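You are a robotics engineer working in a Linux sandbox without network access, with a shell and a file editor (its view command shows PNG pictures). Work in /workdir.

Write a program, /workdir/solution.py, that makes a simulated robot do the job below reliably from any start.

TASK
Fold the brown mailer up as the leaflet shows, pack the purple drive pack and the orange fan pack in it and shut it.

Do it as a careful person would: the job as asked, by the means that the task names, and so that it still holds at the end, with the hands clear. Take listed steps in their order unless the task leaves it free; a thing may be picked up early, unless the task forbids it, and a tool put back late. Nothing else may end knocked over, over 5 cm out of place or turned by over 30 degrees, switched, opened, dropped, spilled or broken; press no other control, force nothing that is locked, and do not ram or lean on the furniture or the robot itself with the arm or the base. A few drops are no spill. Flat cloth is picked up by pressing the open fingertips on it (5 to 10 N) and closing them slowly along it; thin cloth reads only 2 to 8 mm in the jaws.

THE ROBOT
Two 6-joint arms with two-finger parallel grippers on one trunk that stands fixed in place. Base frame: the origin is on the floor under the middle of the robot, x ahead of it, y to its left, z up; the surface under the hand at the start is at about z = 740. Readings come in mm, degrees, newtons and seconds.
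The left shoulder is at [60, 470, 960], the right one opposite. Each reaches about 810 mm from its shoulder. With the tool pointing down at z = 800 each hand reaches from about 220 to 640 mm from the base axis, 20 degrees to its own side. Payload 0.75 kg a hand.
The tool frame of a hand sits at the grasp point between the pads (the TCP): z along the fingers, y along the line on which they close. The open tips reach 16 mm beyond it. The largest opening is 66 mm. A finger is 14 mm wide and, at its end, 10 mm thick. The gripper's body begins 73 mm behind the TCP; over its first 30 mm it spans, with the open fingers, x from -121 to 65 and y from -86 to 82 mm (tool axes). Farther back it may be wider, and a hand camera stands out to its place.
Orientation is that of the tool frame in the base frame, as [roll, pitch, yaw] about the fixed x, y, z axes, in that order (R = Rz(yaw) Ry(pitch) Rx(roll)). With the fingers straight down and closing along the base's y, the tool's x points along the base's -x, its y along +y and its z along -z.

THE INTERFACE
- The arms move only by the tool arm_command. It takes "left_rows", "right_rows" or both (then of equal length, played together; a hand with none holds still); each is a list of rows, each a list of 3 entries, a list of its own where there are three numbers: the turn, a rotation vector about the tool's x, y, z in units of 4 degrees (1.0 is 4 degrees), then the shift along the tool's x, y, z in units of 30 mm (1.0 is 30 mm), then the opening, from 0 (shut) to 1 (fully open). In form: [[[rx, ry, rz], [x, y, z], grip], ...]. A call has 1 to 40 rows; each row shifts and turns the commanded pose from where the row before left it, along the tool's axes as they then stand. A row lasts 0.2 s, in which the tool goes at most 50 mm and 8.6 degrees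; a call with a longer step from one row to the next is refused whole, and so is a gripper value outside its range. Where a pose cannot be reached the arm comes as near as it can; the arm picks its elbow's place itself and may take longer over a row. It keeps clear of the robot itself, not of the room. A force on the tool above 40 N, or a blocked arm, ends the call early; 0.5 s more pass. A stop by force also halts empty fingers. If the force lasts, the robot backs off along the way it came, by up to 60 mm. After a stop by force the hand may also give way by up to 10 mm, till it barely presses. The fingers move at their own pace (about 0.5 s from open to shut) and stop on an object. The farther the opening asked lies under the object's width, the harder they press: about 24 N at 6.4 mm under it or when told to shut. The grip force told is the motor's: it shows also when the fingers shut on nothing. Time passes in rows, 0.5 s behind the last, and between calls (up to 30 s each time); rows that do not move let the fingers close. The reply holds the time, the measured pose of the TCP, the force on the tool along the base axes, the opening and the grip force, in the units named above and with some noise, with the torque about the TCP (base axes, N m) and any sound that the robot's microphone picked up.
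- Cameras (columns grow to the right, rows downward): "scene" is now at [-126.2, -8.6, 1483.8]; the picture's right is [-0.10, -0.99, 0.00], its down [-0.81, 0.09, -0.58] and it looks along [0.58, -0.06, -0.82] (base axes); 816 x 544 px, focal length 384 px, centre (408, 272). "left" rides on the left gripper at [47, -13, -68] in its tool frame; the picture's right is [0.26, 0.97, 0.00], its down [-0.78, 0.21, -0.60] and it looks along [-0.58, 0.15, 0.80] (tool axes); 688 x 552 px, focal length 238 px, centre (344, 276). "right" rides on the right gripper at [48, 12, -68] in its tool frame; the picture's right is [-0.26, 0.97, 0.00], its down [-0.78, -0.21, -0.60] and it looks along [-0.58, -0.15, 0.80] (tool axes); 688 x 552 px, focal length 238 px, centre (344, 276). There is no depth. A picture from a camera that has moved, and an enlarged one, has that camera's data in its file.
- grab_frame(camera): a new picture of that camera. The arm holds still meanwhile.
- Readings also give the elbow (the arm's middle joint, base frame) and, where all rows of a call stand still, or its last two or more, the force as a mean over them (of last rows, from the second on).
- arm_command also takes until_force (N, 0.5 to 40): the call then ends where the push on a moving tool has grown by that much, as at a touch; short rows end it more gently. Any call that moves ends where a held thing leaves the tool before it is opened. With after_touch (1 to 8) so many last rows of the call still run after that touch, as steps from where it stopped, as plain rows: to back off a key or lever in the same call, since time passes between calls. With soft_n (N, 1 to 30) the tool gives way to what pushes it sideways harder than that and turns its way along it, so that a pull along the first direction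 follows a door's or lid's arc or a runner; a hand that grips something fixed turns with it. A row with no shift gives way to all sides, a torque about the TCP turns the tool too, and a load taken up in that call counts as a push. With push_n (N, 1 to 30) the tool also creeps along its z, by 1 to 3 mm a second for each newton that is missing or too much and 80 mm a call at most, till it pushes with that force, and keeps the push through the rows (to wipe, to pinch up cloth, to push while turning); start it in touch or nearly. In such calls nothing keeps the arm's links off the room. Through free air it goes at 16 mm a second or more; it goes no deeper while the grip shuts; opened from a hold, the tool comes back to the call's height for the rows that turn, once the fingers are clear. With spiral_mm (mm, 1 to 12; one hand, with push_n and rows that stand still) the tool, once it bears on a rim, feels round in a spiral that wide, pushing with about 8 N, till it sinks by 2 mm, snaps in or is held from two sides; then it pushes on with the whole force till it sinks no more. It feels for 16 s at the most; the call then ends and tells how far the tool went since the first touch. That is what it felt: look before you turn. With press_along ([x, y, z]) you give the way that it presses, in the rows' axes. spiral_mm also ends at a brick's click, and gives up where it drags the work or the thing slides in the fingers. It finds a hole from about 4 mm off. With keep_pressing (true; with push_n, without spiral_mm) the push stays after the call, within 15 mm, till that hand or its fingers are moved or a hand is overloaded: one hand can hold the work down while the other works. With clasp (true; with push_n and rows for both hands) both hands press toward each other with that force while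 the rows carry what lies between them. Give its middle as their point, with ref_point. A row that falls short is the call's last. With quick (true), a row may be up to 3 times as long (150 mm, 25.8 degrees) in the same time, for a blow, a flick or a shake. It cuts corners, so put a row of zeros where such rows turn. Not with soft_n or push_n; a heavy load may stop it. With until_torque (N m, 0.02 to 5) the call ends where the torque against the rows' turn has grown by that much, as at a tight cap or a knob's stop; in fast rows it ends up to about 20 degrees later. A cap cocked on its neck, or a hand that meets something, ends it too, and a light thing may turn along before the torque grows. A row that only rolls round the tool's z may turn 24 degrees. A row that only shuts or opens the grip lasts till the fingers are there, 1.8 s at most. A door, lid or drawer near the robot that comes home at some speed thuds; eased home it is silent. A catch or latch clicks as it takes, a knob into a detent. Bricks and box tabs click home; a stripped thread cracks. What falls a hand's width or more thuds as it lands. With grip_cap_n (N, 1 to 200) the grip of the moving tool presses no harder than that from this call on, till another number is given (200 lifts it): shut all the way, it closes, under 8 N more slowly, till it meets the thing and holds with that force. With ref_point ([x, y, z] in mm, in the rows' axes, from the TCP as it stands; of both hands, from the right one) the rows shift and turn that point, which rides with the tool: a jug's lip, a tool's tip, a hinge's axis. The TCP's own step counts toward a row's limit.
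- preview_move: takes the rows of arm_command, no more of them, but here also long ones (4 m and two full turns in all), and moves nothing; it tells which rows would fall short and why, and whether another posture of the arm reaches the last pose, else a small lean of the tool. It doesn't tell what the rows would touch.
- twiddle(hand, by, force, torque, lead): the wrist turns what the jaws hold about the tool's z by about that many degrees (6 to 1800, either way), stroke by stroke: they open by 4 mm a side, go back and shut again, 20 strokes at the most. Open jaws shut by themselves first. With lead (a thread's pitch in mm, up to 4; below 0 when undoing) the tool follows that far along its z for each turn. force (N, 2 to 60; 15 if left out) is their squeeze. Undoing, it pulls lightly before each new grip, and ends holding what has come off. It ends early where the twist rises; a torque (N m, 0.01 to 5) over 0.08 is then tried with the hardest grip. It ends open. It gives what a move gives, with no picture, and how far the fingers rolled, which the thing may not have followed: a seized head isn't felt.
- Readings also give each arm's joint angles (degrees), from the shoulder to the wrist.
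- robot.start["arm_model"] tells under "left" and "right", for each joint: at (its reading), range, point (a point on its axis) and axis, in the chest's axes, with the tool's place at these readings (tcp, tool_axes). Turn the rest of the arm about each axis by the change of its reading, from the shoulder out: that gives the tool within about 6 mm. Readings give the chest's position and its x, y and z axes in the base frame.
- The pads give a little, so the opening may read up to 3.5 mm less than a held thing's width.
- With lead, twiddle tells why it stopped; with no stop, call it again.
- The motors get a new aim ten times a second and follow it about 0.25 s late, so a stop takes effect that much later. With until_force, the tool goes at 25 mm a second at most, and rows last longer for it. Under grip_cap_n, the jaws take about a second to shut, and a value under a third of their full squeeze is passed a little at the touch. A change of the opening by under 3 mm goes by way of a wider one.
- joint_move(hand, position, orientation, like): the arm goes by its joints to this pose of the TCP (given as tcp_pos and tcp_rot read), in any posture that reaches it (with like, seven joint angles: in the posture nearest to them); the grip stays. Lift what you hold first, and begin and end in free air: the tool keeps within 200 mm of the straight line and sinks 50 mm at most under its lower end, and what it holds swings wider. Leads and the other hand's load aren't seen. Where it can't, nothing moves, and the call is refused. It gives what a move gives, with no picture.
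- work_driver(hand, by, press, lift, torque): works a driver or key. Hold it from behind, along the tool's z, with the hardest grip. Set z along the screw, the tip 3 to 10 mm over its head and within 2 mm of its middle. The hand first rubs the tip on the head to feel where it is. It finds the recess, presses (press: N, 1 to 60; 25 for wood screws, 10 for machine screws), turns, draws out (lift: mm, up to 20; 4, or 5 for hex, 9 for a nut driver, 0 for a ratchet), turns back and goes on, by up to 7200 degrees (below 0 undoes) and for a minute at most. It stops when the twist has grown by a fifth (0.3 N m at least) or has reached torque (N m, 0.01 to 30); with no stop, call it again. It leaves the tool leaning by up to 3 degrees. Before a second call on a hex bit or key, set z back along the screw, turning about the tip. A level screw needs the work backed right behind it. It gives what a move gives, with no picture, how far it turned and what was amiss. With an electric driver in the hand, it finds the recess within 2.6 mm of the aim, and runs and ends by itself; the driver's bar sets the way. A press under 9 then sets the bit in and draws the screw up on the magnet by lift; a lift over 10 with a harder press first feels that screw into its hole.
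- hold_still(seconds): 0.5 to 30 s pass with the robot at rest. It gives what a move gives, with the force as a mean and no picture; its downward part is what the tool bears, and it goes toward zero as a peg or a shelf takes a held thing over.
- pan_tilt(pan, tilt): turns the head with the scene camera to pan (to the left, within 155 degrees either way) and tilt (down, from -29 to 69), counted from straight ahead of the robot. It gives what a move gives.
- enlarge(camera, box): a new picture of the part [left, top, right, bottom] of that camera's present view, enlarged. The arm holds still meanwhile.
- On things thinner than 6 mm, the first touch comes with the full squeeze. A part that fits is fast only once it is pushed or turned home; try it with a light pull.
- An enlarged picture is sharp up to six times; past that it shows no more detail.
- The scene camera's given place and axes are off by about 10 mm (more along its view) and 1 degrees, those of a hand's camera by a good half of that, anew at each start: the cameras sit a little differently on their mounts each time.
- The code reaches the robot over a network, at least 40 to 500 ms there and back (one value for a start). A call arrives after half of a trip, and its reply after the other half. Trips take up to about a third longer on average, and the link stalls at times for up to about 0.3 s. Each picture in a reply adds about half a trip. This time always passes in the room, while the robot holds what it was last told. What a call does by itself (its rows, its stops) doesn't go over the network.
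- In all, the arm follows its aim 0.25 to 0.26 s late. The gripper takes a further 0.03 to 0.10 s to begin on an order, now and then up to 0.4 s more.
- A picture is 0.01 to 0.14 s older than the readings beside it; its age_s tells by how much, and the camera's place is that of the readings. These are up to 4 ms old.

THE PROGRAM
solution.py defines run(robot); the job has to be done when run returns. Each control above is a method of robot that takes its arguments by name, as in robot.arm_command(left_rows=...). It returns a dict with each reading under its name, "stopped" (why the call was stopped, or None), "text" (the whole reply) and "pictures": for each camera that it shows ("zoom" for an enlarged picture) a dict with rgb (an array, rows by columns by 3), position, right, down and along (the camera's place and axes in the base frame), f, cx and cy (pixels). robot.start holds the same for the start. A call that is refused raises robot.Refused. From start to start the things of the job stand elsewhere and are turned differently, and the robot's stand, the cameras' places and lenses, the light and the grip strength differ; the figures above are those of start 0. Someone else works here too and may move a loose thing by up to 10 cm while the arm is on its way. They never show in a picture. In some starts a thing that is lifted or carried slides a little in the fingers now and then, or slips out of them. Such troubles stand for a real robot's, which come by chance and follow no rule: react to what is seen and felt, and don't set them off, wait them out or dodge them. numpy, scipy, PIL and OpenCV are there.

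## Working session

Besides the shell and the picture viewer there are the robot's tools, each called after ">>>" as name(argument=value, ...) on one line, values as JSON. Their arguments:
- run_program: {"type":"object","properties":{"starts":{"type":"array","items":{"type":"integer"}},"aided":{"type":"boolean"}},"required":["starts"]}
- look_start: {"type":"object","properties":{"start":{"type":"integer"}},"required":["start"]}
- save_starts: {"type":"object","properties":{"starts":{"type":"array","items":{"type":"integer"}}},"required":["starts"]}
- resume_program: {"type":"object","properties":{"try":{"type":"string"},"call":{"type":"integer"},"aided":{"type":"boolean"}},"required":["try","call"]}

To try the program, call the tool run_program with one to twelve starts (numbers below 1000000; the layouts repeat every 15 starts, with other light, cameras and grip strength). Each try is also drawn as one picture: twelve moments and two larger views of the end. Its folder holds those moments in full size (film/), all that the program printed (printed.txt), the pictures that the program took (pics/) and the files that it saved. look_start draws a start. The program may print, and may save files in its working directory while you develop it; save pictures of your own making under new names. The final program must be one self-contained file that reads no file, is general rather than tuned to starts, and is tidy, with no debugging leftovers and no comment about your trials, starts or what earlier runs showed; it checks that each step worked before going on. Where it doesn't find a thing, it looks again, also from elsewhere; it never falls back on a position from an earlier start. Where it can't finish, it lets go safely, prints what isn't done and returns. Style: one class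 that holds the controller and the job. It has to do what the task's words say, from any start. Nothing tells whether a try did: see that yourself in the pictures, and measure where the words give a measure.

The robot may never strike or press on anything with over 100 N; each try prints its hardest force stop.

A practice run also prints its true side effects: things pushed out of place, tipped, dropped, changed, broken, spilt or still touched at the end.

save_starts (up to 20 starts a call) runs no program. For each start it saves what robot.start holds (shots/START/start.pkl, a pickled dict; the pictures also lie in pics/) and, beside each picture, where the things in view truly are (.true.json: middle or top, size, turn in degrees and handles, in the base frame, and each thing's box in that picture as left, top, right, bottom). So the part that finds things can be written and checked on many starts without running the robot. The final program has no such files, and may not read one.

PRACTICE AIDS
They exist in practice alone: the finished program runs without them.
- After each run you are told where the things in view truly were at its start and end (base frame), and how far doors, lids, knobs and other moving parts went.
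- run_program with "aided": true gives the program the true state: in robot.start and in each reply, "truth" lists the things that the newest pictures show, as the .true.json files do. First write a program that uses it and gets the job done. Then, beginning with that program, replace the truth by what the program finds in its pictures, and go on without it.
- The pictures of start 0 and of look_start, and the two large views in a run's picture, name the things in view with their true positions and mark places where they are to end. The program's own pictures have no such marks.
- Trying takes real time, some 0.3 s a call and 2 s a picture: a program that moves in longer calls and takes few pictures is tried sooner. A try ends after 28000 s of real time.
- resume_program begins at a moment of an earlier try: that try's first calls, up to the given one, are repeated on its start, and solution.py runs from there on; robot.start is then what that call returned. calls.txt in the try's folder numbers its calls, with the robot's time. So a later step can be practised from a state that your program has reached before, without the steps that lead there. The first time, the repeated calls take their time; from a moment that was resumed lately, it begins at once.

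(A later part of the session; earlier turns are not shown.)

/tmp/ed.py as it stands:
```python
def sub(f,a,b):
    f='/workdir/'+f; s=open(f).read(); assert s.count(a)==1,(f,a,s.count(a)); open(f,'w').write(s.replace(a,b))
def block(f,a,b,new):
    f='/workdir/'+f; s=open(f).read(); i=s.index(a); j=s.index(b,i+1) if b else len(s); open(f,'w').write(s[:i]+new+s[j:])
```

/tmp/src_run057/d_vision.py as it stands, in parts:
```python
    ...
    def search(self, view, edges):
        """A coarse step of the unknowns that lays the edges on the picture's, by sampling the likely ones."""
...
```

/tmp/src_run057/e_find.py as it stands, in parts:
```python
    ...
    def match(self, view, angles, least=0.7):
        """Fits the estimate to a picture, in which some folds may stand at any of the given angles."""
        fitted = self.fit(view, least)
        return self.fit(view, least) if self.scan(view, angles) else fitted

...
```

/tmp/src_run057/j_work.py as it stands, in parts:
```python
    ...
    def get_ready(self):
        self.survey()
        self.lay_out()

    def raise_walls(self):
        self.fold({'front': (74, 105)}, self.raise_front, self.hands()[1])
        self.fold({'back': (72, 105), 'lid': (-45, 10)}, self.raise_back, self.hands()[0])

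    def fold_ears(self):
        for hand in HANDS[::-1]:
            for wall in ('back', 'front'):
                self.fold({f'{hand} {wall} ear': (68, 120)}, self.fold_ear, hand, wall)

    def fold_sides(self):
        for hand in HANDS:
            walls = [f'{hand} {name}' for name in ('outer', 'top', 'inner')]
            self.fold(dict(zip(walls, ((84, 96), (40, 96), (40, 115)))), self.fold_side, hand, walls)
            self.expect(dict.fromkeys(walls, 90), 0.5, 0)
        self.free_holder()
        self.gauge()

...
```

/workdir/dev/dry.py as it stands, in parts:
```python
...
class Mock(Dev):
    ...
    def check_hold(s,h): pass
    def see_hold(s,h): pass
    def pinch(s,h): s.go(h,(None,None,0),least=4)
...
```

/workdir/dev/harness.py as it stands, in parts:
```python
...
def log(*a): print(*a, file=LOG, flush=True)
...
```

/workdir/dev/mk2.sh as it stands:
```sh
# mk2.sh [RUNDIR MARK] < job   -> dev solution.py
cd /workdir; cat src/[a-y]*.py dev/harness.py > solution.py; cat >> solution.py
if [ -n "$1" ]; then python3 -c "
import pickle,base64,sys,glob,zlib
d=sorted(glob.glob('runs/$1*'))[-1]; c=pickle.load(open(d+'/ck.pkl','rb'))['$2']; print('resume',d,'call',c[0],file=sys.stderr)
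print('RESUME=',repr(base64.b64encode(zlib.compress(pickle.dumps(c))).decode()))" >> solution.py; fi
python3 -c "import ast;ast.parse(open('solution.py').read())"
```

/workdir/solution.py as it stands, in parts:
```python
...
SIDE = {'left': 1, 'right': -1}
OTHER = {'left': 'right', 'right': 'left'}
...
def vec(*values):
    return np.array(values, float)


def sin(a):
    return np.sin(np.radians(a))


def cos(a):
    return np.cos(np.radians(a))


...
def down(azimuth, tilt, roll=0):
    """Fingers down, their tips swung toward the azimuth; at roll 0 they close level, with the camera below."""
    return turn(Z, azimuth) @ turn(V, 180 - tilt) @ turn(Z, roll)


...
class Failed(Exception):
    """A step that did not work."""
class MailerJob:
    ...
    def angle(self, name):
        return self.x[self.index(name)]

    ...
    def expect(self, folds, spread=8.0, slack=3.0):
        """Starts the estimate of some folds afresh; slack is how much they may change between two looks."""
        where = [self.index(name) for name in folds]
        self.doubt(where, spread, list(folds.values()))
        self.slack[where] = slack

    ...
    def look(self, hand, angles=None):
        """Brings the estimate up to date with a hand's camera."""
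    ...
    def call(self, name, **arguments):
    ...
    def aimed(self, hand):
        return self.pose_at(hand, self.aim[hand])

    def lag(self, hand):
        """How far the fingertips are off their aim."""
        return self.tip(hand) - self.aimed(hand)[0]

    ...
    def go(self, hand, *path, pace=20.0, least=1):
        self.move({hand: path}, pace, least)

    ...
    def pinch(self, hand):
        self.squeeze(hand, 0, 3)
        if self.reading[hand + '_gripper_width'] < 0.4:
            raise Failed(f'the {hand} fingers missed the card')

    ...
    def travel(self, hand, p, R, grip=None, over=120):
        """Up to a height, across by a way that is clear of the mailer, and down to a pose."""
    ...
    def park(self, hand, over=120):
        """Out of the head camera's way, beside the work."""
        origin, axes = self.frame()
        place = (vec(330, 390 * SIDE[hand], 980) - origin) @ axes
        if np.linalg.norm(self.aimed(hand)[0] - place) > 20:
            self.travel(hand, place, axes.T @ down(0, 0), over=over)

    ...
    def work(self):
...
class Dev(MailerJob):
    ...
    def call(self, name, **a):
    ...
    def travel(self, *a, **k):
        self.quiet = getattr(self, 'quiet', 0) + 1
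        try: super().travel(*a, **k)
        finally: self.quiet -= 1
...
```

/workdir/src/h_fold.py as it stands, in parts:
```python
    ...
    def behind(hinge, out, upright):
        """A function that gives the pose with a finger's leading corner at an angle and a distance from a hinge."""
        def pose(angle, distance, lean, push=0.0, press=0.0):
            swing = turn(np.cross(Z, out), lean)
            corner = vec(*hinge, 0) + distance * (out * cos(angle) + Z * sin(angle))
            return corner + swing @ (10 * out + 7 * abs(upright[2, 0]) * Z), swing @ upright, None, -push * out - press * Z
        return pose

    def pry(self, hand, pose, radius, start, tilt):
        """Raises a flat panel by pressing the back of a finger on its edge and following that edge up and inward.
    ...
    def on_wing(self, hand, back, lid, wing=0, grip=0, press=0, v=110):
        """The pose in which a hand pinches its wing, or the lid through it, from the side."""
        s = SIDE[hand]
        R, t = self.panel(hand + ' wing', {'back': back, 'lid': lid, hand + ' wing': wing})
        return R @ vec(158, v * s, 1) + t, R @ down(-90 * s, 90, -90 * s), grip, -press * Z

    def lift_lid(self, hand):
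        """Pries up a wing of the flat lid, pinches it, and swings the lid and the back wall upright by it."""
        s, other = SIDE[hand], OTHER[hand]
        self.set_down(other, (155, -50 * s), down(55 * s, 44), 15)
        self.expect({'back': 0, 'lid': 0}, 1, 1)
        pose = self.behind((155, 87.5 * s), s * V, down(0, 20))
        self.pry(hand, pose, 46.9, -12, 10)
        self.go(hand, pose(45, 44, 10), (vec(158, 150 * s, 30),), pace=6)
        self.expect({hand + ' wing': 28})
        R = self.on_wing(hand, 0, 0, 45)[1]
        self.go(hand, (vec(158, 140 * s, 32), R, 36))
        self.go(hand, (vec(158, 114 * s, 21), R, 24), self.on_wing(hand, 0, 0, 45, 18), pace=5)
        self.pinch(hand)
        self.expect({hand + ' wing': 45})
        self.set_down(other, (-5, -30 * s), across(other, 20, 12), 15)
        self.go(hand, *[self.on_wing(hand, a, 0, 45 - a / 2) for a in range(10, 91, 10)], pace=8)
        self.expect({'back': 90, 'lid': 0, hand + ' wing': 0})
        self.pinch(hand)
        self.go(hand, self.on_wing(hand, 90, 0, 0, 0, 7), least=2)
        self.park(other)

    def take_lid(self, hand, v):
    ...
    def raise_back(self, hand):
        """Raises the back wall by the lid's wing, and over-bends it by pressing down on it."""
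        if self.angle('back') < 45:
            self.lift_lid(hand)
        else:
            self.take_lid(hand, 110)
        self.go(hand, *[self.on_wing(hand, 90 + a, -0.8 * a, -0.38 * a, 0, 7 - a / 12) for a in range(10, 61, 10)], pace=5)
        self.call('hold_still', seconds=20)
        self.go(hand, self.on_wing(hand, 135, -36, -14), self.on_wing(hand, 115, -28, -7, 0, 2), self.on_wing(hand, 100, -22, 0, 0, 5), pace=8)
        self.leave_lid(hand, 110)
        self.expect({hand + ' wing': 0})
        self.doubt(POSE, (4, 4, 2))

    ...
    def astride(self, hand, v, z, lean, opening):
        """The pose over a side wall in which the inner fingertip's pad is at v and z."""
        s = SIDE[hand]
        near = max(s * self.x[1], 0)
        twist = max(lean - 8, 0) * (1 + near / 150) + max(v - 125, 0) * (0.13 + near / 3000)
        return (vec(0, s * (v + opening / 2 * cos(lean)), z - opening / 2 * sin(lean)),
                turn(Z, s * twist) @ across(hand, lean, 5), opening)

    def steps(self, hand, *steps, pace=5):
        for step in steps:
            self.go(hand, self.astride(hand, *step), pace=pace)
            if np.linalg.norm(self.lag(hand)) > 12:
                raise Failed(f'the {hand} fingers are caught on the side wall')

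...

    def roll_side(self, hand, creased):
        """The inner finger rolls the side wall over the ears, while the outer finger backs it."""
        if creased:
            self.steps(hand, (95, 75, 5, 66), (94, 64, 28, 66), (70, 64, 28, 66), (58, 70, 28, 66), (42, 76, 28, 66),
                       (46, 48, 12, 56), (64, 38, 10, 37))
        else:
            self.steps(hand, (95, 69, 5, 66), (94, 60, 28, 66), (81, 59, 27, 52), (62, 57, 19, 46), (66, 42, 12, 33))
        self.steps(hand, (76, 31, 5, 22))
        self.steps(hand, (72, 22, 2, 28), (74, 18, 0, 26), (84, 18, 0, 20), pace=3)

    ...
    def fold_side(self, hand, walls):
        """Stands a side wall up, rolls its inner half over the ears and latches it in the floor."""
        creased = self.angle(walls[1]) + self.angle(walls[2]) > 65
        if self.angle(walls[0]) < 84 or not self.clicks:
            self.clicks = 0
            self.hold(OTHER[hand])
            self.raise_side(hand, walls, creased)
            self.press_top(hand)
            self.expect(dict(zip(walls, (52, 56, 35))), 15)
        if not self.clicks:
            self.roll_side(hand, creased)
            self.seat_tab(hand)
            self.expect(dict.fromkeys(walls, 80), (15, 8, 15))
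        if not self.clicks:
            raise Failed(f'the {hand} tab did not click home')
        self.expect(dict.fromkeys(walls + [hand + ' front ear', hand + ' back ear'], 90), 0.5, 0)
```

View /workdir/runs/058_start44/film.png

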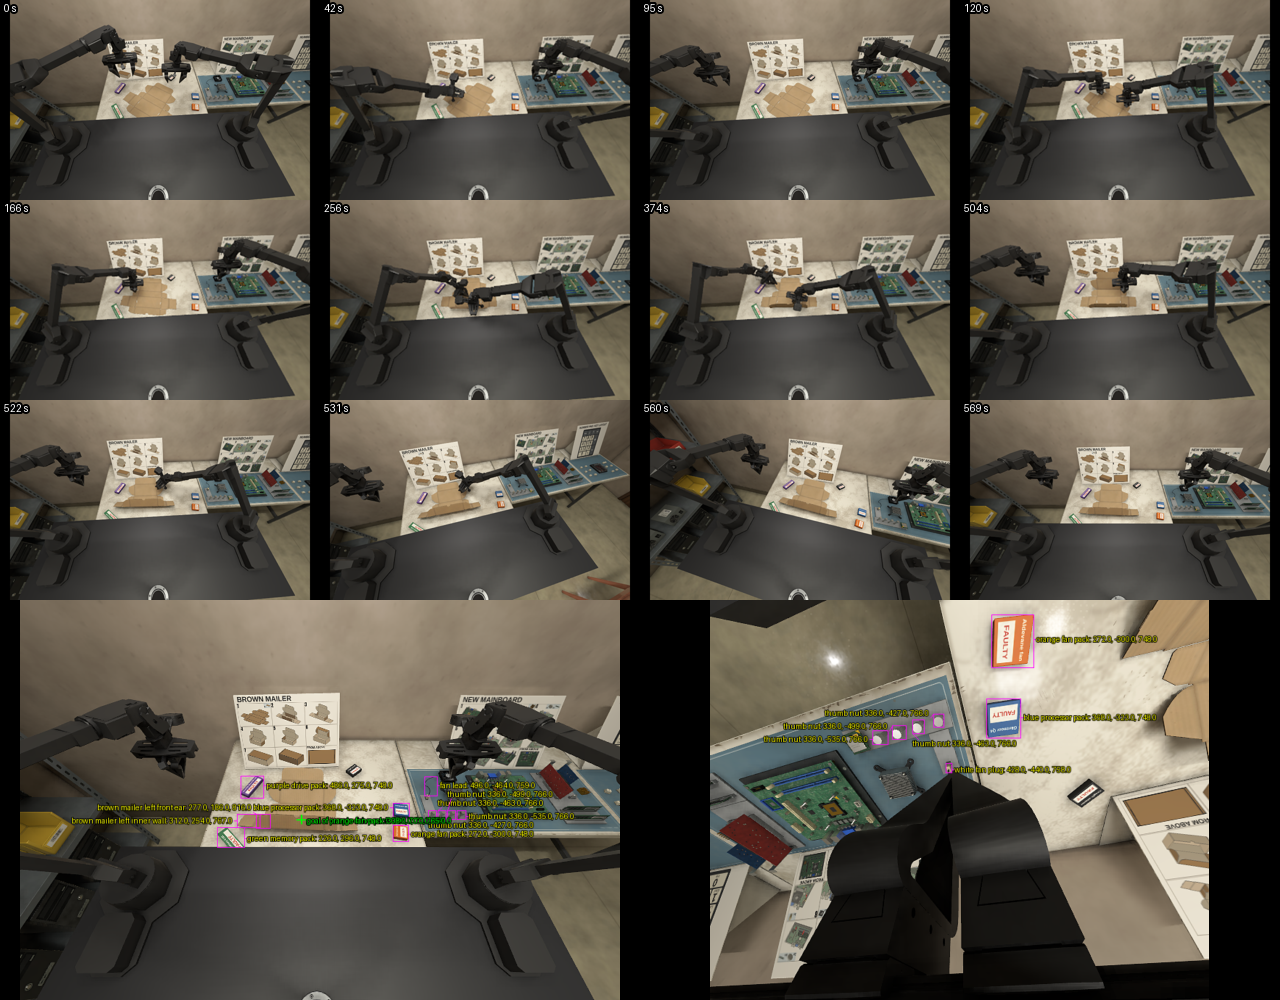

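```bash
cd /workdir; cat > dev/backs.py <<'EOF'
import sys,glob,re
for r in sys.argv[1:]:
  for d in sorted(glob.glob(f'/workdir/runs/{r}_start*')):
    L=open(d+'/log.txt').read().split('\n'); i=next((k for k,l in enumerate(L) if l.startswith('== raise_back')),None)
    if i is None: continue
    A={'B':0,'lid':0}; o=[]; base=''
    for l in L[i+1:i+40]:
        if l.startswith('=='): break
        if ' v' in l[:8]: continue
        for k in A:
            m=re.search(rf'\b{k}=(-?\d+)',l.split('EST')[0]); A[k]=int(m[1]) if m else A[k]
        m=re.search(r'base\[(.*?)\]',l); base=m[1] if m else base
        m=re.match(r'#\d+ [lr]\[\s*(-?\d+)\s+(-?\d+)\s+(-?\d+)\] e\[(.*?)\] F\[(.*?)\] w(\S+)',l)
        if m and 0.5<float(m[6])<3:
            e=[float(x) for x in m[4].split()]; F=m[5].split()
            o.append(f"{m[1]}:({e[0]:.0f},{e[2]:.0f})F{F[0]},{F[2]} {A['B']}/{A['lid']} b{base.split()[0]}")
    print(d[-11:].replace('_start',' '),L[i].split()[1][11:12],' | '.join(o[:1]+o[1:2]+o[3:5]))
EOF
python3 dev/backs.py 056 057 058
```

```text
056 30 l 158:(2,3)F1,3 0/0 b-1 | 48:(6,4)F2,5 80/11 b0 | 48:(4,4)F2,12 80/11 b-1 | -3:(3,6)F-2,11 147/-45 b2
056 31 r 158:(1,1)F-2,2 0/0 b0 | 48:(6,1)F0,2 77/12 b1 | 49:(6,1)F3,11 77/12 b1 | -3:(1,6)F-3,8 144/-42 b-6
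056 32 l 158:(1,3)F-1,2 0/0 b-2 | 49:(4,4)F3,2 82/9 b-1 | 49:(4,4)F1,11 82/9 b-1 | -3:(2,7)F-2,8 145/-42 b1
056 33 r 158:(0,4)F-5,2 0/0 b0 | 48:(4,2)F1,4 80/10 b0 | 49:(4,2)F1,9 80/10 b0 | -3:(1,6)F-3,8 146/-43 b2
056 34 l 158:(1,2)F3,0 0/0 b-3 | 48:(4,4)F2,3 81/9 b-3 | 48:(4,4)F3,9 81/9 b-3 | -3:(0,7)F-3,10 146/-43 b0
056 35 l 158:(-0,1)F0,1 0/0 b1 | 48:(3,3)F2,3 81/9 b2 | 48:(2,3)F1,10 81/9 b2 | -3:(-0,7)F-2,9 145/-42 b4
056 36 l 158:(-0,2)F3,0 0/0 b-10 | 49:(3,-0)F1,1 84/6 b-10 | 49:(2,0)F1,7 84/6 b-10 | -3:(1,5)F-1,8 144/-42 b-10
056 37 r 
056 39 l 158:(0,2)F4,2 0/0 b5 | 49:(4,2)F1,1 82/8 b4 | 49:(4,1)F1,10 82/8 b4 | -3:(0,7)F-3,9 144/-42 b3
056 41 r 158:(1,3)F3,1 0/0 b5 | 48:(4,2)F3,2 82/8 b4 | 48:(4,2)F2,10 82/8 b4 | -3:(1,7)F-2,10 144/-41 b5
056 43 r 158:(2,2)F-1,2 0/0 b2 | 48:(6,4)F0,3 79/11 b2 | 49:(6,4)F2,11 79/11 b2 | -3:(2,8)F-2,10 146/-43 b2
056 44 l 158:(3,6)F4,3 0/0 b-1 | 48:(8,8)F3,8 75/16 b-1 | 48:(8,8)F3,13 75/18 b-1 | 50:(-2,-12)F0,-2 41/36 b-67
057 37 r 158:(0,1)F5,0 0/0 b4 | 49:(3,2)F2,2 81/10 b5 | 49:(2,2)F1,13 81/10 b5 | -3:(0,7)F-2,8 145/-42 b9
057 41 r 158:(2,4)F2,1 0/0 b4 | 49:(5,3)F0,0 82/8 b4 | 49:(4,3)F0,9 82/8 b4 | -3:(2,8)F-4,9 144/-41 b4
057 44 l 158:(3,4)F-2,1 0/0 b-2 | 48:(9,8)F4,7 75/15 b-1 | 49:(9,7)F5,14 75/18 b-1 | -3:(4,10)F-2,12 144/-41 b-20
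057 45 l 158:(-1,2)F-2,2 0/0 b0 | 48:(2,1)F3,0 87/3 b0 | 48:(-0,1)F2,9 89/3 b0 | -3:(2,6)F0,7 144/-41 b-1
057 46 r 158:(1,-0)F-1,0 0/0 b1 | 48:(3,1)F0,3 80/10 b0 | 48:(3,1)F1,9 80/10 b0 | -3:(-0,6)F-4,9 145/-43 b1
057 47 l 158:(1,2)F-1,0 0/0 b-2 | 49:(4,3)F1,3 82/8 b-2 | 49:(4,3)F4,10 82/8 b-2 | -3:(2,6)F0,8 146/-43 b2
057 48 r 158:(1,1)F5,1 0/0 b0 | 48:(4,0)F2,1 84/7 b1 | 49:(2,0)F0,8 84/7 b1 | -3:(1,5)F-2,8 144/-42 b-1
057 49 l 158:(2,1)F4,2 0/0 b-3 | 48:(4,2)F2,2 81/9 b-4 | 48:(3,3)F2,9 81/9 b-4 | -3:(-1,6)F-3,9 145/-43 b-2
057 50 l 158:(0,2)F-1,2 0/0 b3 | 48:(3,3)F1,3 82/8 b3 | 49:(3,2)F4,10 82/8 b3 | -3:(0,7)F-2,10 145/-43 b6
057 51 l 158:(-1,2)F-3,2 0/0 b-10 | 49:(3,1)F1,3 84/6 b-10 | 49:(2,1)F0,7 84/6 b-10 | -3:(0,6)F-1,8 144/-41 b-9
057 53 r 158:(1,2)F-3,1 0/0 b-2 | 49:(5,4)F1,3 79/12 b-2 | 49:(4,3)F2,9 79/12 b-2 | -3:(0,7)F-2,9 146/-43 b2
057 59 l 158:(2,4)F0,1 0/0 b-3 | 49:(5,5)F3,4 80/10 b-3 | 49:(4,5)F1,12 80/10 b-3 | -3:(2,8)F-2,10 146/-44 b1
058 31 r 158:(1,2)F-1,1 0/0 b0 | 49:(5,2)F1,1 78/11 b1 | 49:(5,2)F1,9 78/11 b1 | -3:(1,7)F-2,8 144/-42 b-6
058 37 r 158:(2,1)F5,1 0/0 b3 | 48:(5,4)F2,3 79/12 b5 | 49:(5,4)F3,12 79/14 b5 | -3:(2,8)F-3,9 145/-42 b8
058 41 r 158:(3,3)F-1,2 0/0 b6 | 49:(5,1)F2,2 83/8 b5 | 49:(4,1)F1,11 83/8 b5 | -3:(3,6)F-1,8 144/-41 b4
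058 44 l 158:(5,6)F4,4 0/0 b-2 | 49:(10,9)F5,8 72/20 b-1 | 49:(9,8)F5,14 69/26 b-1 | -3:(2,-1)F-1,3 28/84 b-108
058 45 l 158:(2,4)F-1,2 0/0 b-1 | 48:(3,3)F3,1 85/5 b-1 | 48:(2,3)F1,10 85/5 b-1 | -3:(2,7)F-1,7 145/-43 b-2
058 48 r 158:(1,1)F2,0 0/0 b0 | 49:(4,1)F1,1 84/6 b1 | 49:(3,1)F2,10 84/6 b1 | -3:(1,5)F-3,9 145/-43 b3
058 50 l 158:(1,1)F0,1 0/0 b2 | 49:(3,3)F0,3 81/9 b2 | 49:(3,3)F3,11 81/9 b2 | -3:(1,6)F-3,10 146/-43 b3
058 53 r 158:(1,2)F-4,1 0/0 b-2 | 48:(4,4)F2,3 79/11 b-2 | 49:(3,4)F2,9 79/11 b-2 | -3:(1,7)F-2,9 146/-43 b-1
```

```bash
cd /workdir; python3 dev/sides.py 058 | cut -c1-150; grep -h "SABOTAGE\|DROP" runs/058_start{31,37,41,45,48,50,53}/log.txt | tr -d '\n' | tr -s ' '
```

```text
058 31 left    B=None F=None t=None i=None be=None fe=None e=None sq=(72, 108, 85, 83) click 1 
058 31 right   B=None F=None t=None i=None be=None fe=None e=None sq=(71, 109, 89, 85) click 1 
058 37 left    B=None F=None t=None i=None be=None fe=None e=None sq=(72, 108, 86, 83) click 1 
058 37 right   B=None F=None t=None i=None be=None fe=None e=None sq=(72, 108, 86, 83) click 1 
058 41 left    B=None F=None t=None i=None be=None fe=None e=None sq=(66, 114, 91, 83) click 1 
058 41 right   B=None F=None t=None i=None be=None fe=None e=None sq=(55, 125, 91, 83) click None right tab did not click home
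058 41 right+  B=91 F=83 t=32 i=73 be=110 fe=96 e=[ -7.5 -12.6 -23.1] sq=None click None right fingers are caught on the 
058 41 right++ B=89 F=83 t=32 i=73 be=126 fe=126 e=[ -8.   -9.6 -22.7] sq=None click None right fingers are caught on the 
058 41 right+++ B=63 F=72 t=32 i=72 be=102 fe=109 e=[-10.5  -9.6 -22.6] sq=None click None right tab did not click home
058 41 right++++ B=None F=None t=None i=None be=None fe=None e=None sq=None click None right outer fold stands at 59 de
058 45 left    B=None F=None t=None i=None be=None fe=None e=None sq=(53, 126, 85, 80) click None left tab did not click home
058 45 left+   B=89 F=80 t=31 i=81 be=113 fe=95 e=[ -5.7  10.9 -16.6] sq=None click None left fingers are caught on the s
058 45 left++  B=None F=None t=None i=None be=None fe=None e=None sq=None click None mailer does not look as it shoul
058 48 left    B=None F=None t=None i=None be=None fe=None e=None sq=(72, 108, 88, 84) click 1 
058 48 right   B=None F=None t=None i=None be=None fe=None e=None sq=(52, 127, 88, 84) click None right tab did not click home
058 48 right+  B=90 F=84 t=31 i=82 be=108 fe=97 e=[ -8.2 -12.2 -24.2] sq=None click None right fingers are caught on the 
058 48 right++ B=88 F=84 t=38 i=71 be=141 fe=144 e=[-12.5  -7.2 -24.5] sq=None click None right fingers are caught on the 
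058 48 right+++ B=54 F=71 t=34 i=73 be=104 fe=117 e=[-12.5  -7.1 -25.1] sq=None click None right fingers are caught on the 
058 48 right++++ B=55 F=76 t=18 i=82 be=107 fe=126 e=[-11.   -7.  -25.2] sq=None click None right outer fold stands at 62 de
058 50 left    B=None F=None t=None i=None be=None fe=None e=None sq=(72, 109, 87, 82) click 1 
058 50 right   B=None F=None t=None i=None be=None fe=None e=None sq=(72, 108, 91, 84) click 1 
058 53 left    B=None F=None t=None i=None be=None fe=None e=None sq=(73, 107, 87, 85) click 1 
058 53 right   B=None F=None t=None i=None be=None fe=None e=None sq=(53, 127, 87, 85) click None right tab did not click home
058 53 right+  B=91 F=85 t=31 i=82 be=114 fe=97 e=[ -3.5 -11.5 -19.4] sq=None click None right fingers are caught on the 
058 53 right++ B=89 F=85 t=31 i=79 be=113 fe=115 e=[ -6.9  -8.8 -18.6] sq=None click None right fingers are caught on the 
058 53 right+++ B=None F=None t=None i=None be=None fe=None e=None sq=None click None mailer does not look as it shoul
058 53 right++++ B=57 F=74 t=28 i=72 be=110 fe=122 e=[ -8.1  -7.8 -19.3] sq=None click None right outer fold stands at 61 de
 SABOTAGE left 11 SABOTAGE right 14 DROP orange 0.99 SABOTAGE left 14 SABOTAGE right 14 DROP orange 0.99 SABOTAGE left 0 SABOTAGE right 0 DROP orange 0.5 SABOTAGE left 0 SABOTAGE left 14 SABOTAGE right 0 SABOTAGE left 11 SABOTAGE right 11 DROP purple 0.8 DROP purple 0.1 SABOTAGE left 14 SABOTAGE right 0
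```

```bash
cd /workdir; for s in 41 48; do awk '/== fold_side_right\+ call/,/== fold_side_right\+\+ call/' runs/058_start$s/log.txt | cut -c1-170 | sed -n '5,26p'; echo; done; awk '/== fold_side_left\+ call/,/== fold_side_left\+\+ call/' runs/058_start45/log.txt | cut -c1-170 | sed -n '6,24p'
```

```text
#353 l[ 69  68 107] e[-0.3  0.6  0. ] F[ 2 -3  3] w1.4 | base[3 2 1] 0
#354 l[ 69  68 107] e[-0.1  1.  -0.5] F[ 3 -3 10] w1.4 | base[2 2 1] 0
#357 v84 right 0.70/126 NOFIT pose[361.8  -8.8   1.6] d[0. 0. 0.] | base[2 3 1] 0 lid=-25 | EST lid=-20 Rfe=93 Rbe=101 Rt=8 Ri=98
#358 v85 scene 0.89/333 pose[361.2  -7.9   1.5] d[-0.6  0.9 -0.1] | base[3 2 1] 1 | EST Rfe=91 Rbe=95 Rt=16 Ri=89
#358 v86 right 0.70/126 pose[361.   -8.    1.4] d[-0.2 -0.1 -0.1] | base[3 2 1] 1 | EST Rfe=91 Rbe=95 Rt=16 Ri=89
#359 l[ 73  67 107] e[-1.   1.4 -1. ] F[ 1 -1  9] w1.4 | base[3 2 3] 1 tilt3 lid=-23
#360 r[   0 -210   18] e[-2.3  0.6 -0. ] F[-2 -1  0] w0.3 | base[3 2 3] 1 tilt3
#361 r[   0 -178   19] e[0.  1.  0.9] F[0 0 1] w0.3 | 
#362 r[   0 -150   32] e[-0.4  2.1  0.5] F[1 1 0] w0.3 | 
#363 r[   0 -128   43] e[-0.1 -0.1 -0.4] F[-1  0 -1] w0.3 | base[3 2 3] 1 tilt3 Ro=64
#364 r[   0 -112   48] e[ 0.4 -0.2  0.4] F[1 0 0] w0.3 | base[3 2 3] 1 tilt3 Rfe=88 Ro=82
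#365 r[   0 -113   52] e[-1.9 -1.4 -4.8] F[ 0  0 -2] w0.3 | base[3 2 3] 1 tilt3
#366 r[   0 -110   56] e[-2.3 -0.7 -2.5] F[1 1 0] w0.3 | base[3 2 3] 1 tilt3 Ro=86
#367 r[  0 -91  59] e[ -2.3 -10.6  -7.5] F[  0 -11   8] w0.3 H[-2 3 -1][ 0 4 12] | base[4 4 1] 1 lid=-26 Rfe=96 Rbe=116 Ro=91
#368 r[  0 -92  58] e[ -7.  -10.4 -20. ] F[ 1 -4  3] w0.3 | base[3 4 1] -0 Rbe=112
#369 r[  0 -92  58] e[ -7.5 -12.6 -23.1] F[ 0 -3  2] w0.3 | base[3 5 1] -0 Rbe=110
#371 r[  0 -92  58] e[ -2.1  -8.6 -10.1] F[ 1 -4 -4] w0.3 H[ 2 6 -2][2 4 8] | base[-6  8 13] -0 tilt14 lid=-10
#372 r[  0 -90  67] e[-1.4 -8.  -9. ] F[ 0 -6 -5] w0.3 H[ 0 6 -6][1 2 3] | base[-18   9  26] -1 tilt29 lid=5
   !! Failed: 372 the right fingers are caught on the side wall
#373 r[ -2 -90  92] e[ -1.3  -7.  -12.1] F[ 4  1 -3] w0.3 | base[-25  11  41] -2 tilt41 lid=17 Lw=3 Rw=-2
#374 r[ -9 -90 172] e[-2.6  0.3 -2.4] F[2 2 0] w0.3 | base[-21   7  27] -0 tilt31 B=89 lid=9 Lw=1 Rfe=86
#375 l[ 73  67 107] e[-0.9  0.7 -1.1] F[0 0 0] w1.7 | base[-12   0  21] 1 tilt21 lid=-1

#334 l[ 68  68 107] e[-0.  -0.3  0.8] F[-1  0  0] w29.8 | 
#335 l[ 68  68 107] e[-0.3 -0.2  1.2] F[-1 -2  1] w1.5 | base[-1  1  1] 0
#336 l[ 68  68 107] e[0.  0.4 0.8] F[ 4 -1  5] w1.5 | base[-1  1  2] 0
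#337 l[ 69  68 107] e[0.4 0.5 0.6] F[ 5 -2 13] w1.5 | base[0 1 1] 1 B=90 lid=-25
#340 v79 right 0.74/49 pose[408.  -36.9  -3.2] d[-1.3 -0.   2.2] | base[0 2 1] -1 | EST Rbe=103 Rt=20 Ri=91
#341 l[ 74  66 107] e[-0.8  0.8  0.4] F[ 0  0 13] w1.4 | base[0 2 2] -1
#342 r[   0 -210   18] e[ 1.1 -2.2 -1.5] F[-1 -1  0] w0.3 | 
#343 r[   0 -178   19] e[-0.4 -2.4 -1.3] F[0 0 0] w0.3 | 
#344 r[   0 -150   32] e[-0.3 -1.2 -1.1] F[-2 -1  0] w0.3 | 
#345 r[   0 -128   43] e[ 0.3 -0.8 -1. ] F[0 1 0] w0.3 | base[0 2 2] -2 tilt1 Ro=63
#346 r[   0 -112   48] e[-0.  -2.7 -0.7] F[0 0 0] w0.3 | base[-1  2  2] -2 tilt1 Rfe=88 Ro=78
#347 r[   0 -113   52] e[ 0.6 -1.8 -2.5] F[ 1  1 -1] w0.3 | base[0 2 2] -2 tilt1
#348 r[   0 -110   56] e[-0.3 -1.1 -2.5] F[ 0  0 -1] w0.3 | base[-1  2  2] -2 tilt1 Ro=84
#349 r[  0 -91  59] e[ -1.3 -11.  -10. ] F[-2 -8  4] w0.3 | base[-1  3  1] -2 Rfe=97 Rbe=113 Ro=91
#350 r[  0 -92  58] e[ -6.6  -9.7 -21. ] F[-1 -6  1] w0.3 H[0 1 0][ 2 1 14] | base[-2  4  1] -2 Lw=1
#351 r[  0 -92  58] e[ -8.2 -12.2 -24.2] F[ 0 -3  1] w0.3 | base[-1  4  1] -2 Rbe=108
#353 r[  0 -92  58] e[ 0.7 -5.6 -6.5] F[ 1 -1 -3] w0.3 H[ 4 7 -3][2 4 5] | base[-15  10  18] -3 tilt21 lid=-2
#354 r[  0 -90  67] e[-0.1 -6.5 -7.2] F[ 0 -4 -3] w0.3 H[ 0 6 -8][1 4 3] | base[-25  12  29] -3 tilt34 lid=11
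#355 r[   0 -128   72] e[ 0.5 -3.1 -3.7] F[ 1  1 -2] w65.6 H[ -1  6 -11][1 2 4] | base[-28  11  33] -3 tilt39 lid=18 Rfe=93 Rbe=99
#356 r[   0 -123   49] e[ 0.8 -2.4  1. ] F[-1 -2  0] w65.6 H[ 0  8 -14][2 1 4] | base[-24  11  40] -1 tilt49 lid=26
#357 r[  0 -99  49] e[  7.2 -10.7   0.8] F[ -2 -13   4] w64.0 H[ 8 18 -17][ 2 13 1] | base[-17  22  40] -2 tilt50 Rfe=99 Rbe=124 Rt=36
   !! Failed: 357 the right fingers are caught on the side wall

#333 r[ 79 -68 105] e[-0.8 -1.1 -0.1] F[ 0  0 -1] w1.6 | base[-6  8  2] 1
#334 r[ 79 -68 105] e[ 1.3 -0.4 -0.8] F[3 0 3] w1.6 | base[-5  8  1] 1
#335 r[ 69 -68 107] e[-0.8 -0.6 -1. ] F[-1  1 12] w1.6 | base[-6  8  1] 1 B=91 lid=-25
#338 v80 left 0.76/72 pose[362.3  84.3  -1.5] d[-1.1 -3.  -0.1] | base[-5 11  1] 2 | EST Lfe=93 Lbe=95 Lt=19 Li=94
#339 r[ 71 -65 107] e[ 0.6 -0.7 -1.1] F[ 3  1 13] w1.6 | 
#340 l[  0 210  18] e[-0.7 -0.9 -0.2] F[ 0 -1 -1] w0.2 | 
#341 l[  0 178  19] e[ 1.1 -1.4  0.8] F[1 0 0] w0.2 | 
#342 l[  0 150  32] e[ 0.8 -0.  -0.4] F[ 0 -1 -1] w0.2 | 
#343 l[  0 128  43] e[-0.2 -0.7  0.3] F[ 0 -1 -2] w0.2 | base[-5 11  1] 2 Lo=66
#344 l[  0 112  48] e[0.7 0.4 0.5] F[1 0 1] w0.2 | base[-6 10  2] 2 Lfe=88 Lo=84
#345 l[  0 113  52] e[-0.2  1.4  0.2] F[-1  0 -1] w0.2 | base[-6 10  3] 2 tilt2 Lo=81
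#346 l[  0 110  56] e[ 0.2  1.7 -2.1] F[-1  1 -1] w0.2 | base[-6 10  4] 2 tilt3 Lo=84
#347 l[ 0 91 59] e[-0.6 10.7 -6.9] F[-2 12  4] w0.2 H[ 1 -3 -1][ 1 -4 13] | base[-6  7  1] 3 B=89 Lfe=95 Lbe=118 Lo=91 Rw=1
#348 l[ 0 92 58] e[ -2.7  10.1 -13.4] F[1 9 4] w0.2 | base[-7  6  1] 3
#349 l[ 0 92 58] e[ -5.7  10.9 -16.6] F[0 6 2] w0.2 | base[-8  5  1] 4 Lbe=113
#351 l[ 0 92 58] e[-0.4  6.9 -6.3] F[ 0  6 -3] w0.2 H[ 5 -6 -4][ 3 -3 9] | base[-19   0  16] 5 tilt18 lid=-5 Rw=3
#352 l[ 0 90 67] e[-1.2  7.2 -6.5] F[-1  5 -5] w0.2 H[ 2 -6 -8][ 1 -4 5] | base[-31  -2  31] 6 tilt33 lid=10
#353 l[  0 128  72] e[ 0.7  1.  -1.2] F[-1  1 -1] w65.8 H[ -1 -5 -13][ 1 -2 2] | base[-35   1  32] 3 tilt37 B=82 lid=20 Lfe=113 Lbe=128 Lo=96 Li=78 Rw=1
#354 l[  0 123  49] e[ 0.7 -0.1  1.3] F[ 0  0 -2] w65.7 | base[-33   2  38] 2 tilt44 B=85 lid=24 Lfe=100 Lbe=120 Lo=93
```

```bash
cd /workdir; cat > /tmp/e.py <<'EOF'
exec(open('/workdir/dev/ed.py').read())
f='src/h_fold.py'
block(f,"        self.go(hand, *[self.on_wing(hand, a, 0, 45 - a / 2) for a in range(10, 91, 10)], pace=8)","        self.park(other)\n",
'''        self.go(hand, *[self.on_wing(hand, a, 0, 45 - a / 2) for a in range(10, 81, 10)],
                self.on_wing(hand, 92, -6), self.on_wing(hand, 103, -16), pace=8)
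        self.go(hand, (self.aimed(hand)[0] - np.clip(self.lag(hand)[0], 0, 12) * U,), pace=3)
        self.expect({'back': 98, 'lid': -11, hand + ' wing': 0})
        self.pinch(hand)
        self.go(hand, (None, None, None, -8 * Z), least=2)
''')
sub(f,"0, 7 - a / 12) for a in range(10, 61, 10)], pace=5)","0, 10 - a / 7.5) for a in range(20, 61, 10)], pace=5)")
block(f,'    def steps(','    def roll_side(','''    def steps(self, hand, *steps, pace=5, least=1):
        """Goes through poses astride a side wall, each with its push if it has one, and checks that the fingers follow."""
        for step in steps:
            self.go(hand, self.astride(hand, *step[:4]) + step[4:], pace=pace, least=least)
            if np.linalg.norm(self.lag(hand)) > 12:
                raise Failed(f'the {hand} fingers are off their way at the side wall')

    def start_side(self, hand, walls):
        """Pries a flat side wall up a little, looks at it, and has the other hand set the back wall clear of its way."""
        s, other, angles = SIDE[hand], OTHER[hand], None
        if self.angle(walls[0]) < 18:
            self.pry(hand, self.behind((0, 156.4 * s), s * V, down(0, 8, 180)), 55.9, -15, 5)
            self.steps(hand, (170, 62, 10, 0), (145, 79, 15, 0), (115, 88, 20, 0), (100, 88, 20, 0))
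            self.steps(hand, (140, 95, 20, 0), (210, 85, 20, 0), pace=12)
            self.expect(dict(zip(walls, (27, 7, 32))), 6)
            angles = dict(zip(walls, ((0, 27), (0, 7), (0, 16, 32))))
        else:
            self.travel(hand, *self.astride(hand, 210, 85, 20, 0))
        self.look(hand, angles)
        if self.angle(walls[0]) < 12:
            raise Failed(f'the {hand} side wall did not come up')
        if self.angle(other + ' outer') < 80:
            self.go(other, (self.aimed(other)[0] + np.clip(self.angle('back') - 87.5, -7, 5) * U,), pace=2)
            self.expect({'back': 87.5}, 2, 1)

    def raise_side(self, hand):
        """Pushes a side wall upright from below, and brings the fingertips onto its upper corner."""
        self.steps(hand, (210, 18, 20, 0), pace=12)
        self.steps(hand, (178, 19, 20, 0), (150, 32, 20, 0), (128, 43, 20, 0), (112, 48, 15, 0), (110, 60, 8, 0), (106, 71, 4, 0))
        self.steps(hand, (99, 71, 2, 0), pace=2)
        self.call('hold_still', seconds=8)
        self.steps(hand, (96, 66, 0, 0), (95, 62, 0, 0), pace=2)
        self.steps(hand, (95, 61, 0, 0, -10 * Z - 2 * SIDE[hand] * V), pace=2, least=4)

    def swing_side(self, hand, start):
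        """Stands up a side wall that has been rolled and has sprung back, by pressing the fingertips on its upper corner."""
        def step(angle, radius, push=0):
            return (95.7 + radius * cos(angle + 2), 1 + radius * sin(angle + 2), np.interp(angle, (65, 95), (28, 2)), 0,
                    -push * vec(0, SIDE[hand] * cos(angle), sin(angle)))

        self.steps(hand, step(start, 95), step(start, 70), pace=8)
        self.steps(hand, step(start, 61), step(start, 60, 8), pace=2, least=3)
        self.steps(hand, *[step(a, 60, 8) for a in np.linspace(start, 93, 6)[1:]], pace=3)

    def press_top(self, hand):
        """Presses a side wall's narrow top down flat, so that the lower of its two creases is folded."""
        inward = -SIDE[hand] * V
        self.steps(hand, (92, 58, 0, 0, 7 * inward - 20 * Z), pace=2, least=6)
        self.steps(hand, (92, 58, -5, 0, 2 * inward - 20 * Z), pace=2, least=3)
        self.call('hold_still', seconds=10)
        self.go(hand, (None, None, None, 0 * Z), least=3)
        self.steps(hand, (90, 67, 0, 0))

''')
sub(f,'''            self.raise_side(hand, walls, creased)
''','''            self.start_side(hand, walls)
            if creased:
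                self.swing_side(hand, np.clip(self.angle(walls[0]), 40, 88))
            else:
                self.raise_side(hand)
''')
EOF
python3 /tmp/e.py; cat > /tmp/job.py <<'EOF'

def job(j):
    ro = j.roll_side
    j.raise_side = lambda h: j.swing_side(h, 45)
    j.roll_side = lambda h, c: ro(h, True)
    j.work()
EOF
bash dev/mk2.sh < /tmp/job.py; python3 dev/reach.py 346,0,0 346,90,0 395,80,-7 346,-30,0 385,-30,5 2>&1 | cut -c1-600; grep -n "def start_side\|def swing_side\|def roll_side\|def seat_tab\|def lift_lid" solution.py;  awk '/== pack_purple/,0' runs/058_start50/log.txt | cut -c1-200 | grep -v " scene 0\.\|^#[0-9]* [lr]\[.*w66\|clearance" | head -50
```

```text
(346, 0, 0)  
(346, 90, 0)  swing_side:1362 l q4 -3; swing_side:1362 l q5 -14; roll_side:1377 l q4 -2; release:1502 r q1 -2
(395, 80, -7)  
(346, -30, 0)  
(385, -30, 5)  
The mailer is folded, packed and shut.
The mailer is folded, packed and shut.
The mailer is folded, packed and shut.
The mailer is folded, packed and shut.
The mailer is folded, packed and shut.
1208:    def lift_lid(self, hand):
1328:    def start_side(self, hand, walls):
1355:    def swing_side(self, hand, start):
1374:    def roll_side(self, hand, creased):
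1384:    def seat_tab(self, hand):
== pack_purple call 357 t=963
#359 v84 spot scene purple [579.4 375.3  23.1] err [-6.6  2.3] 0.1 box[175.4 310.1] z8.0 tilt0
#362 v85 spot left purple [579.3 378.   23.7] err [-6.7  5. ] 0.7 box[175.4 310.1] z8.0 tilt0
#363 l[168 314   3] e[-0.6  1.5 -0.1] F[0 1 1] w58.3 | 
#364 l[168 314   3] e[ 0.2  0.9 -0. ] F[1 0 0] w36.5 | 
#365 l[168 314  93] e[ 0.   0.2 -3.3] F[-2  0 -1] w36.5 | 
   DROP purple 0.8
#368 l[-14 123 122] e[-0.6 -0.9 -0.3] F[ 1 -1  0] w65.9 | 
#369 l[-14 123 122] e[-0.5 -0.9 -0.2] F[0 0 0] w0.0 | 
#372 v86 left 0.84/126 pose[370.9  89.1  -7.6] d[-0.3  0.3  0. ] | base[ 2 -2  1] -0 
   !! Failed: 372 the purple pack is not in the fingers
#373 l[-11  31 138] e[ 0.1 -0.2 -3.3] F[ 1 -1  0] w0.0 | 
#374 l[-22  31 217] e[ 0.6  0.2 -1.6] F[-1  1 -1] w0.0 | 
#381 v88 spot scene purple None 
#382 v89 spot scene purple None 
#383 v90 spot scene purple None 
#384 v91 spot scene purple None 
#386 v92 spot left purple None 
#389 v93 spot left purple None 
#391 v94 spot left purple None 
#394 v95 spot right purple [391.5 291.4  48. ] err [13.5 68.4] 15.0 box[-11.1 134.1] z39.0 tilt37
#398 v96 spot left purple None 
   !! Failed: 398 the purple pack was not where it had been
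#399 l[ -7 204  58] e[1.4 0.  0.2] F[1 0 0] w65.9 | 
#400 l[ -7 204  83] e[ 0.5  0.1 -1.3] F[ 0  0 -1] w65.9 | 
#401 l[ -7 204 163] e[-0.  -0.6 -1.3] F[ 0  0 -1] w65.9 | 
#408 v98 spot scene purple None 
#409 v99 spot scene purple None 
#410 v100 spot scene purple None 
#411 v101 spot scene purple None 
#414 v102 spot left purple None 
#418 v103 spot left purple None 
#422 v104 spot left purple None 
#427 v105 spot right purple [368.6 297.  136.5] err [-9.4 74. ] 13.5 box[-11.1 134. ] z39.0 tilt37
#432 v106 spot left purple None 
   !! Failed: 432 the purple pack was not where it had been
#433 l[-30 206  58] e[-1.  -1.1 -0.9] F[-1  0 -1] w65.8 | 
#434 l[-30 206  83] e[-0.5 -0.8 -1. ] F[ 0  1 -2] w65.8 | 
#435 l[-30 206 163] e[-0.6 -0.7 -0.1] F[ 0  1 -1] w65.8 | 
#442 v108 spot scene purple None 
#443 v109 spot scene purple None 
#444 v110 spot scene purple None 
#445 v111 spot scene purple None 
#448 v112 spot left purple None 
#451 v113 spot left purple None 
#455 v114 spot left purple None 
#459 v115 spot right purple [367.4 296.4 137.4] err [-10.6  73.4] 14.4 box[-11.1 134. ] z39.0 tilt37
#464 v116 spot left purple None 
   !! Failed: 464 the purple pack was not where it had been
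#465 l[-31 205  58] e[-1.7  0.6 -0.7] F[-2  1 -1] w65.8 | 
```

```bash
cd /workdir; sed -i 's/np.interp(angle, (65, 95), (28, 2))/np.interp(angle, (65, 95), (22, 2))/' src/h_fold.py; bash dev/mk2.sh < /tmp/job.py; python3 dev/reach.py 346,90,0 346,75,-5 2>&1 | cut -c1-300; grep -H "see_hold" runs/05[5-8]_start*/log.txt | sed 's/runs.//; s/.log.txt//; s/_start/ /' | cut -c1-110 | awk 'NR%1==0' | sed 's/see_hold//' | head -40; grep -H "!! stop" runs/05[5-8]_start*/log.txt | cut -c6-150 | head -20
```

```text
(346, 90, 0)  roll_side:1377 l q4 -2; release:1502 r q1 -2
(346, 75, -5)  
The mailer is folded, packed and shut.
The mailer is folded, packed and shut.
055 0:#437  [ 0. 10. -0.] -> [-0.6 10.6  0.2] true [ 4.4 -1.7  8.3] tilt8
055 1:#415  [ 0. 10. -0.] -> [-1.4  6.3  4.1] true [ 0.2 -1.6  9.3] tilt8
055 10:#356  [ 0. 10. -0.] -> [-0.8 10.9  0.1] true [-6.  -2.   8.7] tilt7
055 12:#417  [ 0. 10. -0.] -> [-0.1 11.4 -0.2] true [-2.1 -1.8  9.3] tilt8
055 17:#368  [ 0. 10. -0.] -> [ 0.5 11.3  0.2] true [-0.5 -1.7  8.2] tilt8
055 18:#356  [  0.   11.4 -12. ] -> [-1.1 16.1 12.5] true [-3.1  1.8 13.1] tilt26
055 26:#369  [ 0. 10. -0.] -> [ 0.3 10.4 -0.1] true [1.8 2.9 9.6] tilt8
055 29:#400  [ 0. 10. -0.] -> [-3.1 -2.7 11.9] true [-1.4 -3.4  8.2] tilt8
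055 29:#419  [ 0.  16.   0.1] -> [-0.1 14.   1.7] true [ 1.9  1.5 14.9] tilt2
055 5:#362  [ 0. 10. -0.] -> [-0.1 10.3 -0.1] true [0.1 3.  9.4] tilt8
055 7:#457  [ 0. 10. -0.] -> [-1.2 12.6  0.5] true [ 0.9  2.5 10.9] tilt9
055 8:#391  [ 0. 10. -0.] -> [-0.7  9.   2.7] true [-1.7 -0.8  9.5] tilt8
055 9:#380  [ 0. 10. -0.] -> [-2.6 13.1 -0.5] true [-1.   2.5  9.8] tilt8
056 30:#449  [-0. 10.  0.] -> [-1.6 13.4  0.1] true [-0.  -3.7 10.6] tilt8
056 31:#420  [-0. 10.  0.] -> [-0.  12.2  0.3] true [ 0.9 -1.2  9.2] tilt8
056 32:#370  [-0. 10.  0.] -> [ 0.7 11.5  0.1] true [ 2.7 -1.3  8.9] tilt8
056 33:#368  [-1.1 12.1 16. ] -> [-0.3 16.7 15.3] true [ 2.1 -2.2 13.9] tilt7
056 33:#387  [ 0.  16.1  0.5] -> [-0.9 18.8 -1.4] true [ 1.2 -1.  16.5] tilt0
056 34:#423  [-0. 10.  0.] -> [ 0.2 15.3  0.7] true [-0.9 -2.8 13.6] tilt8
056 35:#369  [-0. 10.  0.] -> [-0.8 15.8  0.9] true [ 1.3  1.5 14.8] tilt8
056 36:#390  [-0. 10.  0.] -> [-0.5 14.2 -0.1] true [ -0.4 -11.3  10.6] tilt8
056 37:#389  [-0. 10.  0.] -> [ 1.4 11.3  1.6] true [ 2.6  2.7 10.8] tilt8
056 39:#369  [-0. 10.  0.] -> [ 1.2 16.3 -0.4] true [ 0.3  3.7 14.7] tilt8
056 43:#398  [-0. 10.  0.] -> [-0.1 11.3  0.4] true [-1.   1.8  9.6] tilt8
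057 37:#368  [-0. 10.  0.] -> [-1.1 13.6  1.4] true [-0.7  3.2 13.2] tilt9
057 41:#395  [-0. 10.  0.] -> [-1.  11.1 -0.7] true [-1.3  2.6  8.1] tilt8
057 45:#452  [-0. 10.  0.] -> [-2.3 10.5  0.8] true [ 4.7 -2.9 10.4] tilt8
057 46:#368  [-0. 10.  0.] -> [-0.6 12.9  0.4] true [ 0.6 -1.3 10.2] tilt8
057 47:#369  [-0. 10.  0.] -> [ 0.1 12.  -0.5] true [-0.3 -1.5 10.1] tilt7
057 48:#370  [-0.9 11.6 12. ] -> [-2.8 14.9 12.8] true [-1.4 -1.4 12.9] tilt8
057 48:#389  [-0.  16.1 -0.2] -> [ 0.9 20.6 -1.3] true [ 0.1  0.5 16.8] tilt0
057 49:#401  [-0. 10.  0.] -> [-0.8 10.9 -0.2] true [-2.4 -3.6  8.6] tilt8
057 50:#397  [-0. 10.  0.] -> [ 1.6 16.2 -0.1] true [-0.2  3.4 13.8] tilt8
057 51:#385  [-0. 10.  0.] -> [ 1.6 13.   0.7] true [  2.7 -10.7  10.2] tilt8
057 53:#368  [-0.7 11.   8. ] -> [ 1.8 18.   7.1] true [ 2.9 -1.4 15.9] tilt8
057 59:#390  [-0. 10.  0.] -> [-2.2 11.4  0.2] true [-0.5 -3.8  9.1] tilt8
058 31:#385  [-0. 10.  0.] -> [-0. 12.  0.] true [ 1.2 -0.8  9.9] tilt8
058 37:#386  [-0. 10.  0.] -> [ 0.  14.4  0.9] true [ 1.   2.3 13.4] tilt8
055_start10/log.txt:   !! stop 446 stopped in row 1 (left hand): the held thing left the tool; the commanded pose is now the measured one
056_start44/log.txt:   !! stop 158 stopped in row 8 (left hand): the force on the tool passed its limit at 40 N (the readings are from after the 
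058_start41/log.txt:   !! stop 489 stopped in row 9 (right hand): the held thing left the tool; the commanded pose is now the measured one
058_start41/log.txt:   !! stop 504 stopped in row 7 (right hand): the held thing left the tool; the commanded pose is now the measured one
058_start45/log.txt:   !! stop 298 stopped in row 5 (left hand): the held thing left the tool; the commanded pose is now the measured one
```

```bash
cd /workdir; cat > /tmp/job_sab2.py <<'EOF'

def job(j):
    press, count = j.press_top, {}
    def weak(h):
        count[h] = count.get(h, 0) + 1
        if count[h] > 1: return press(h)
        log('   SABOTAGE', h)
        j.go(h, (None, None, None, 0 * Z), least=3); j.steps(h, (90, 67, 0, 0))
    j.press_top = weak
    j.get_ready(); j.raise_walls(); j.fold_ears(); j.fold_sides()
EOF
bash dev/mk2.sh < /tmp/job_sab2.py
```

```text
(no output)
```

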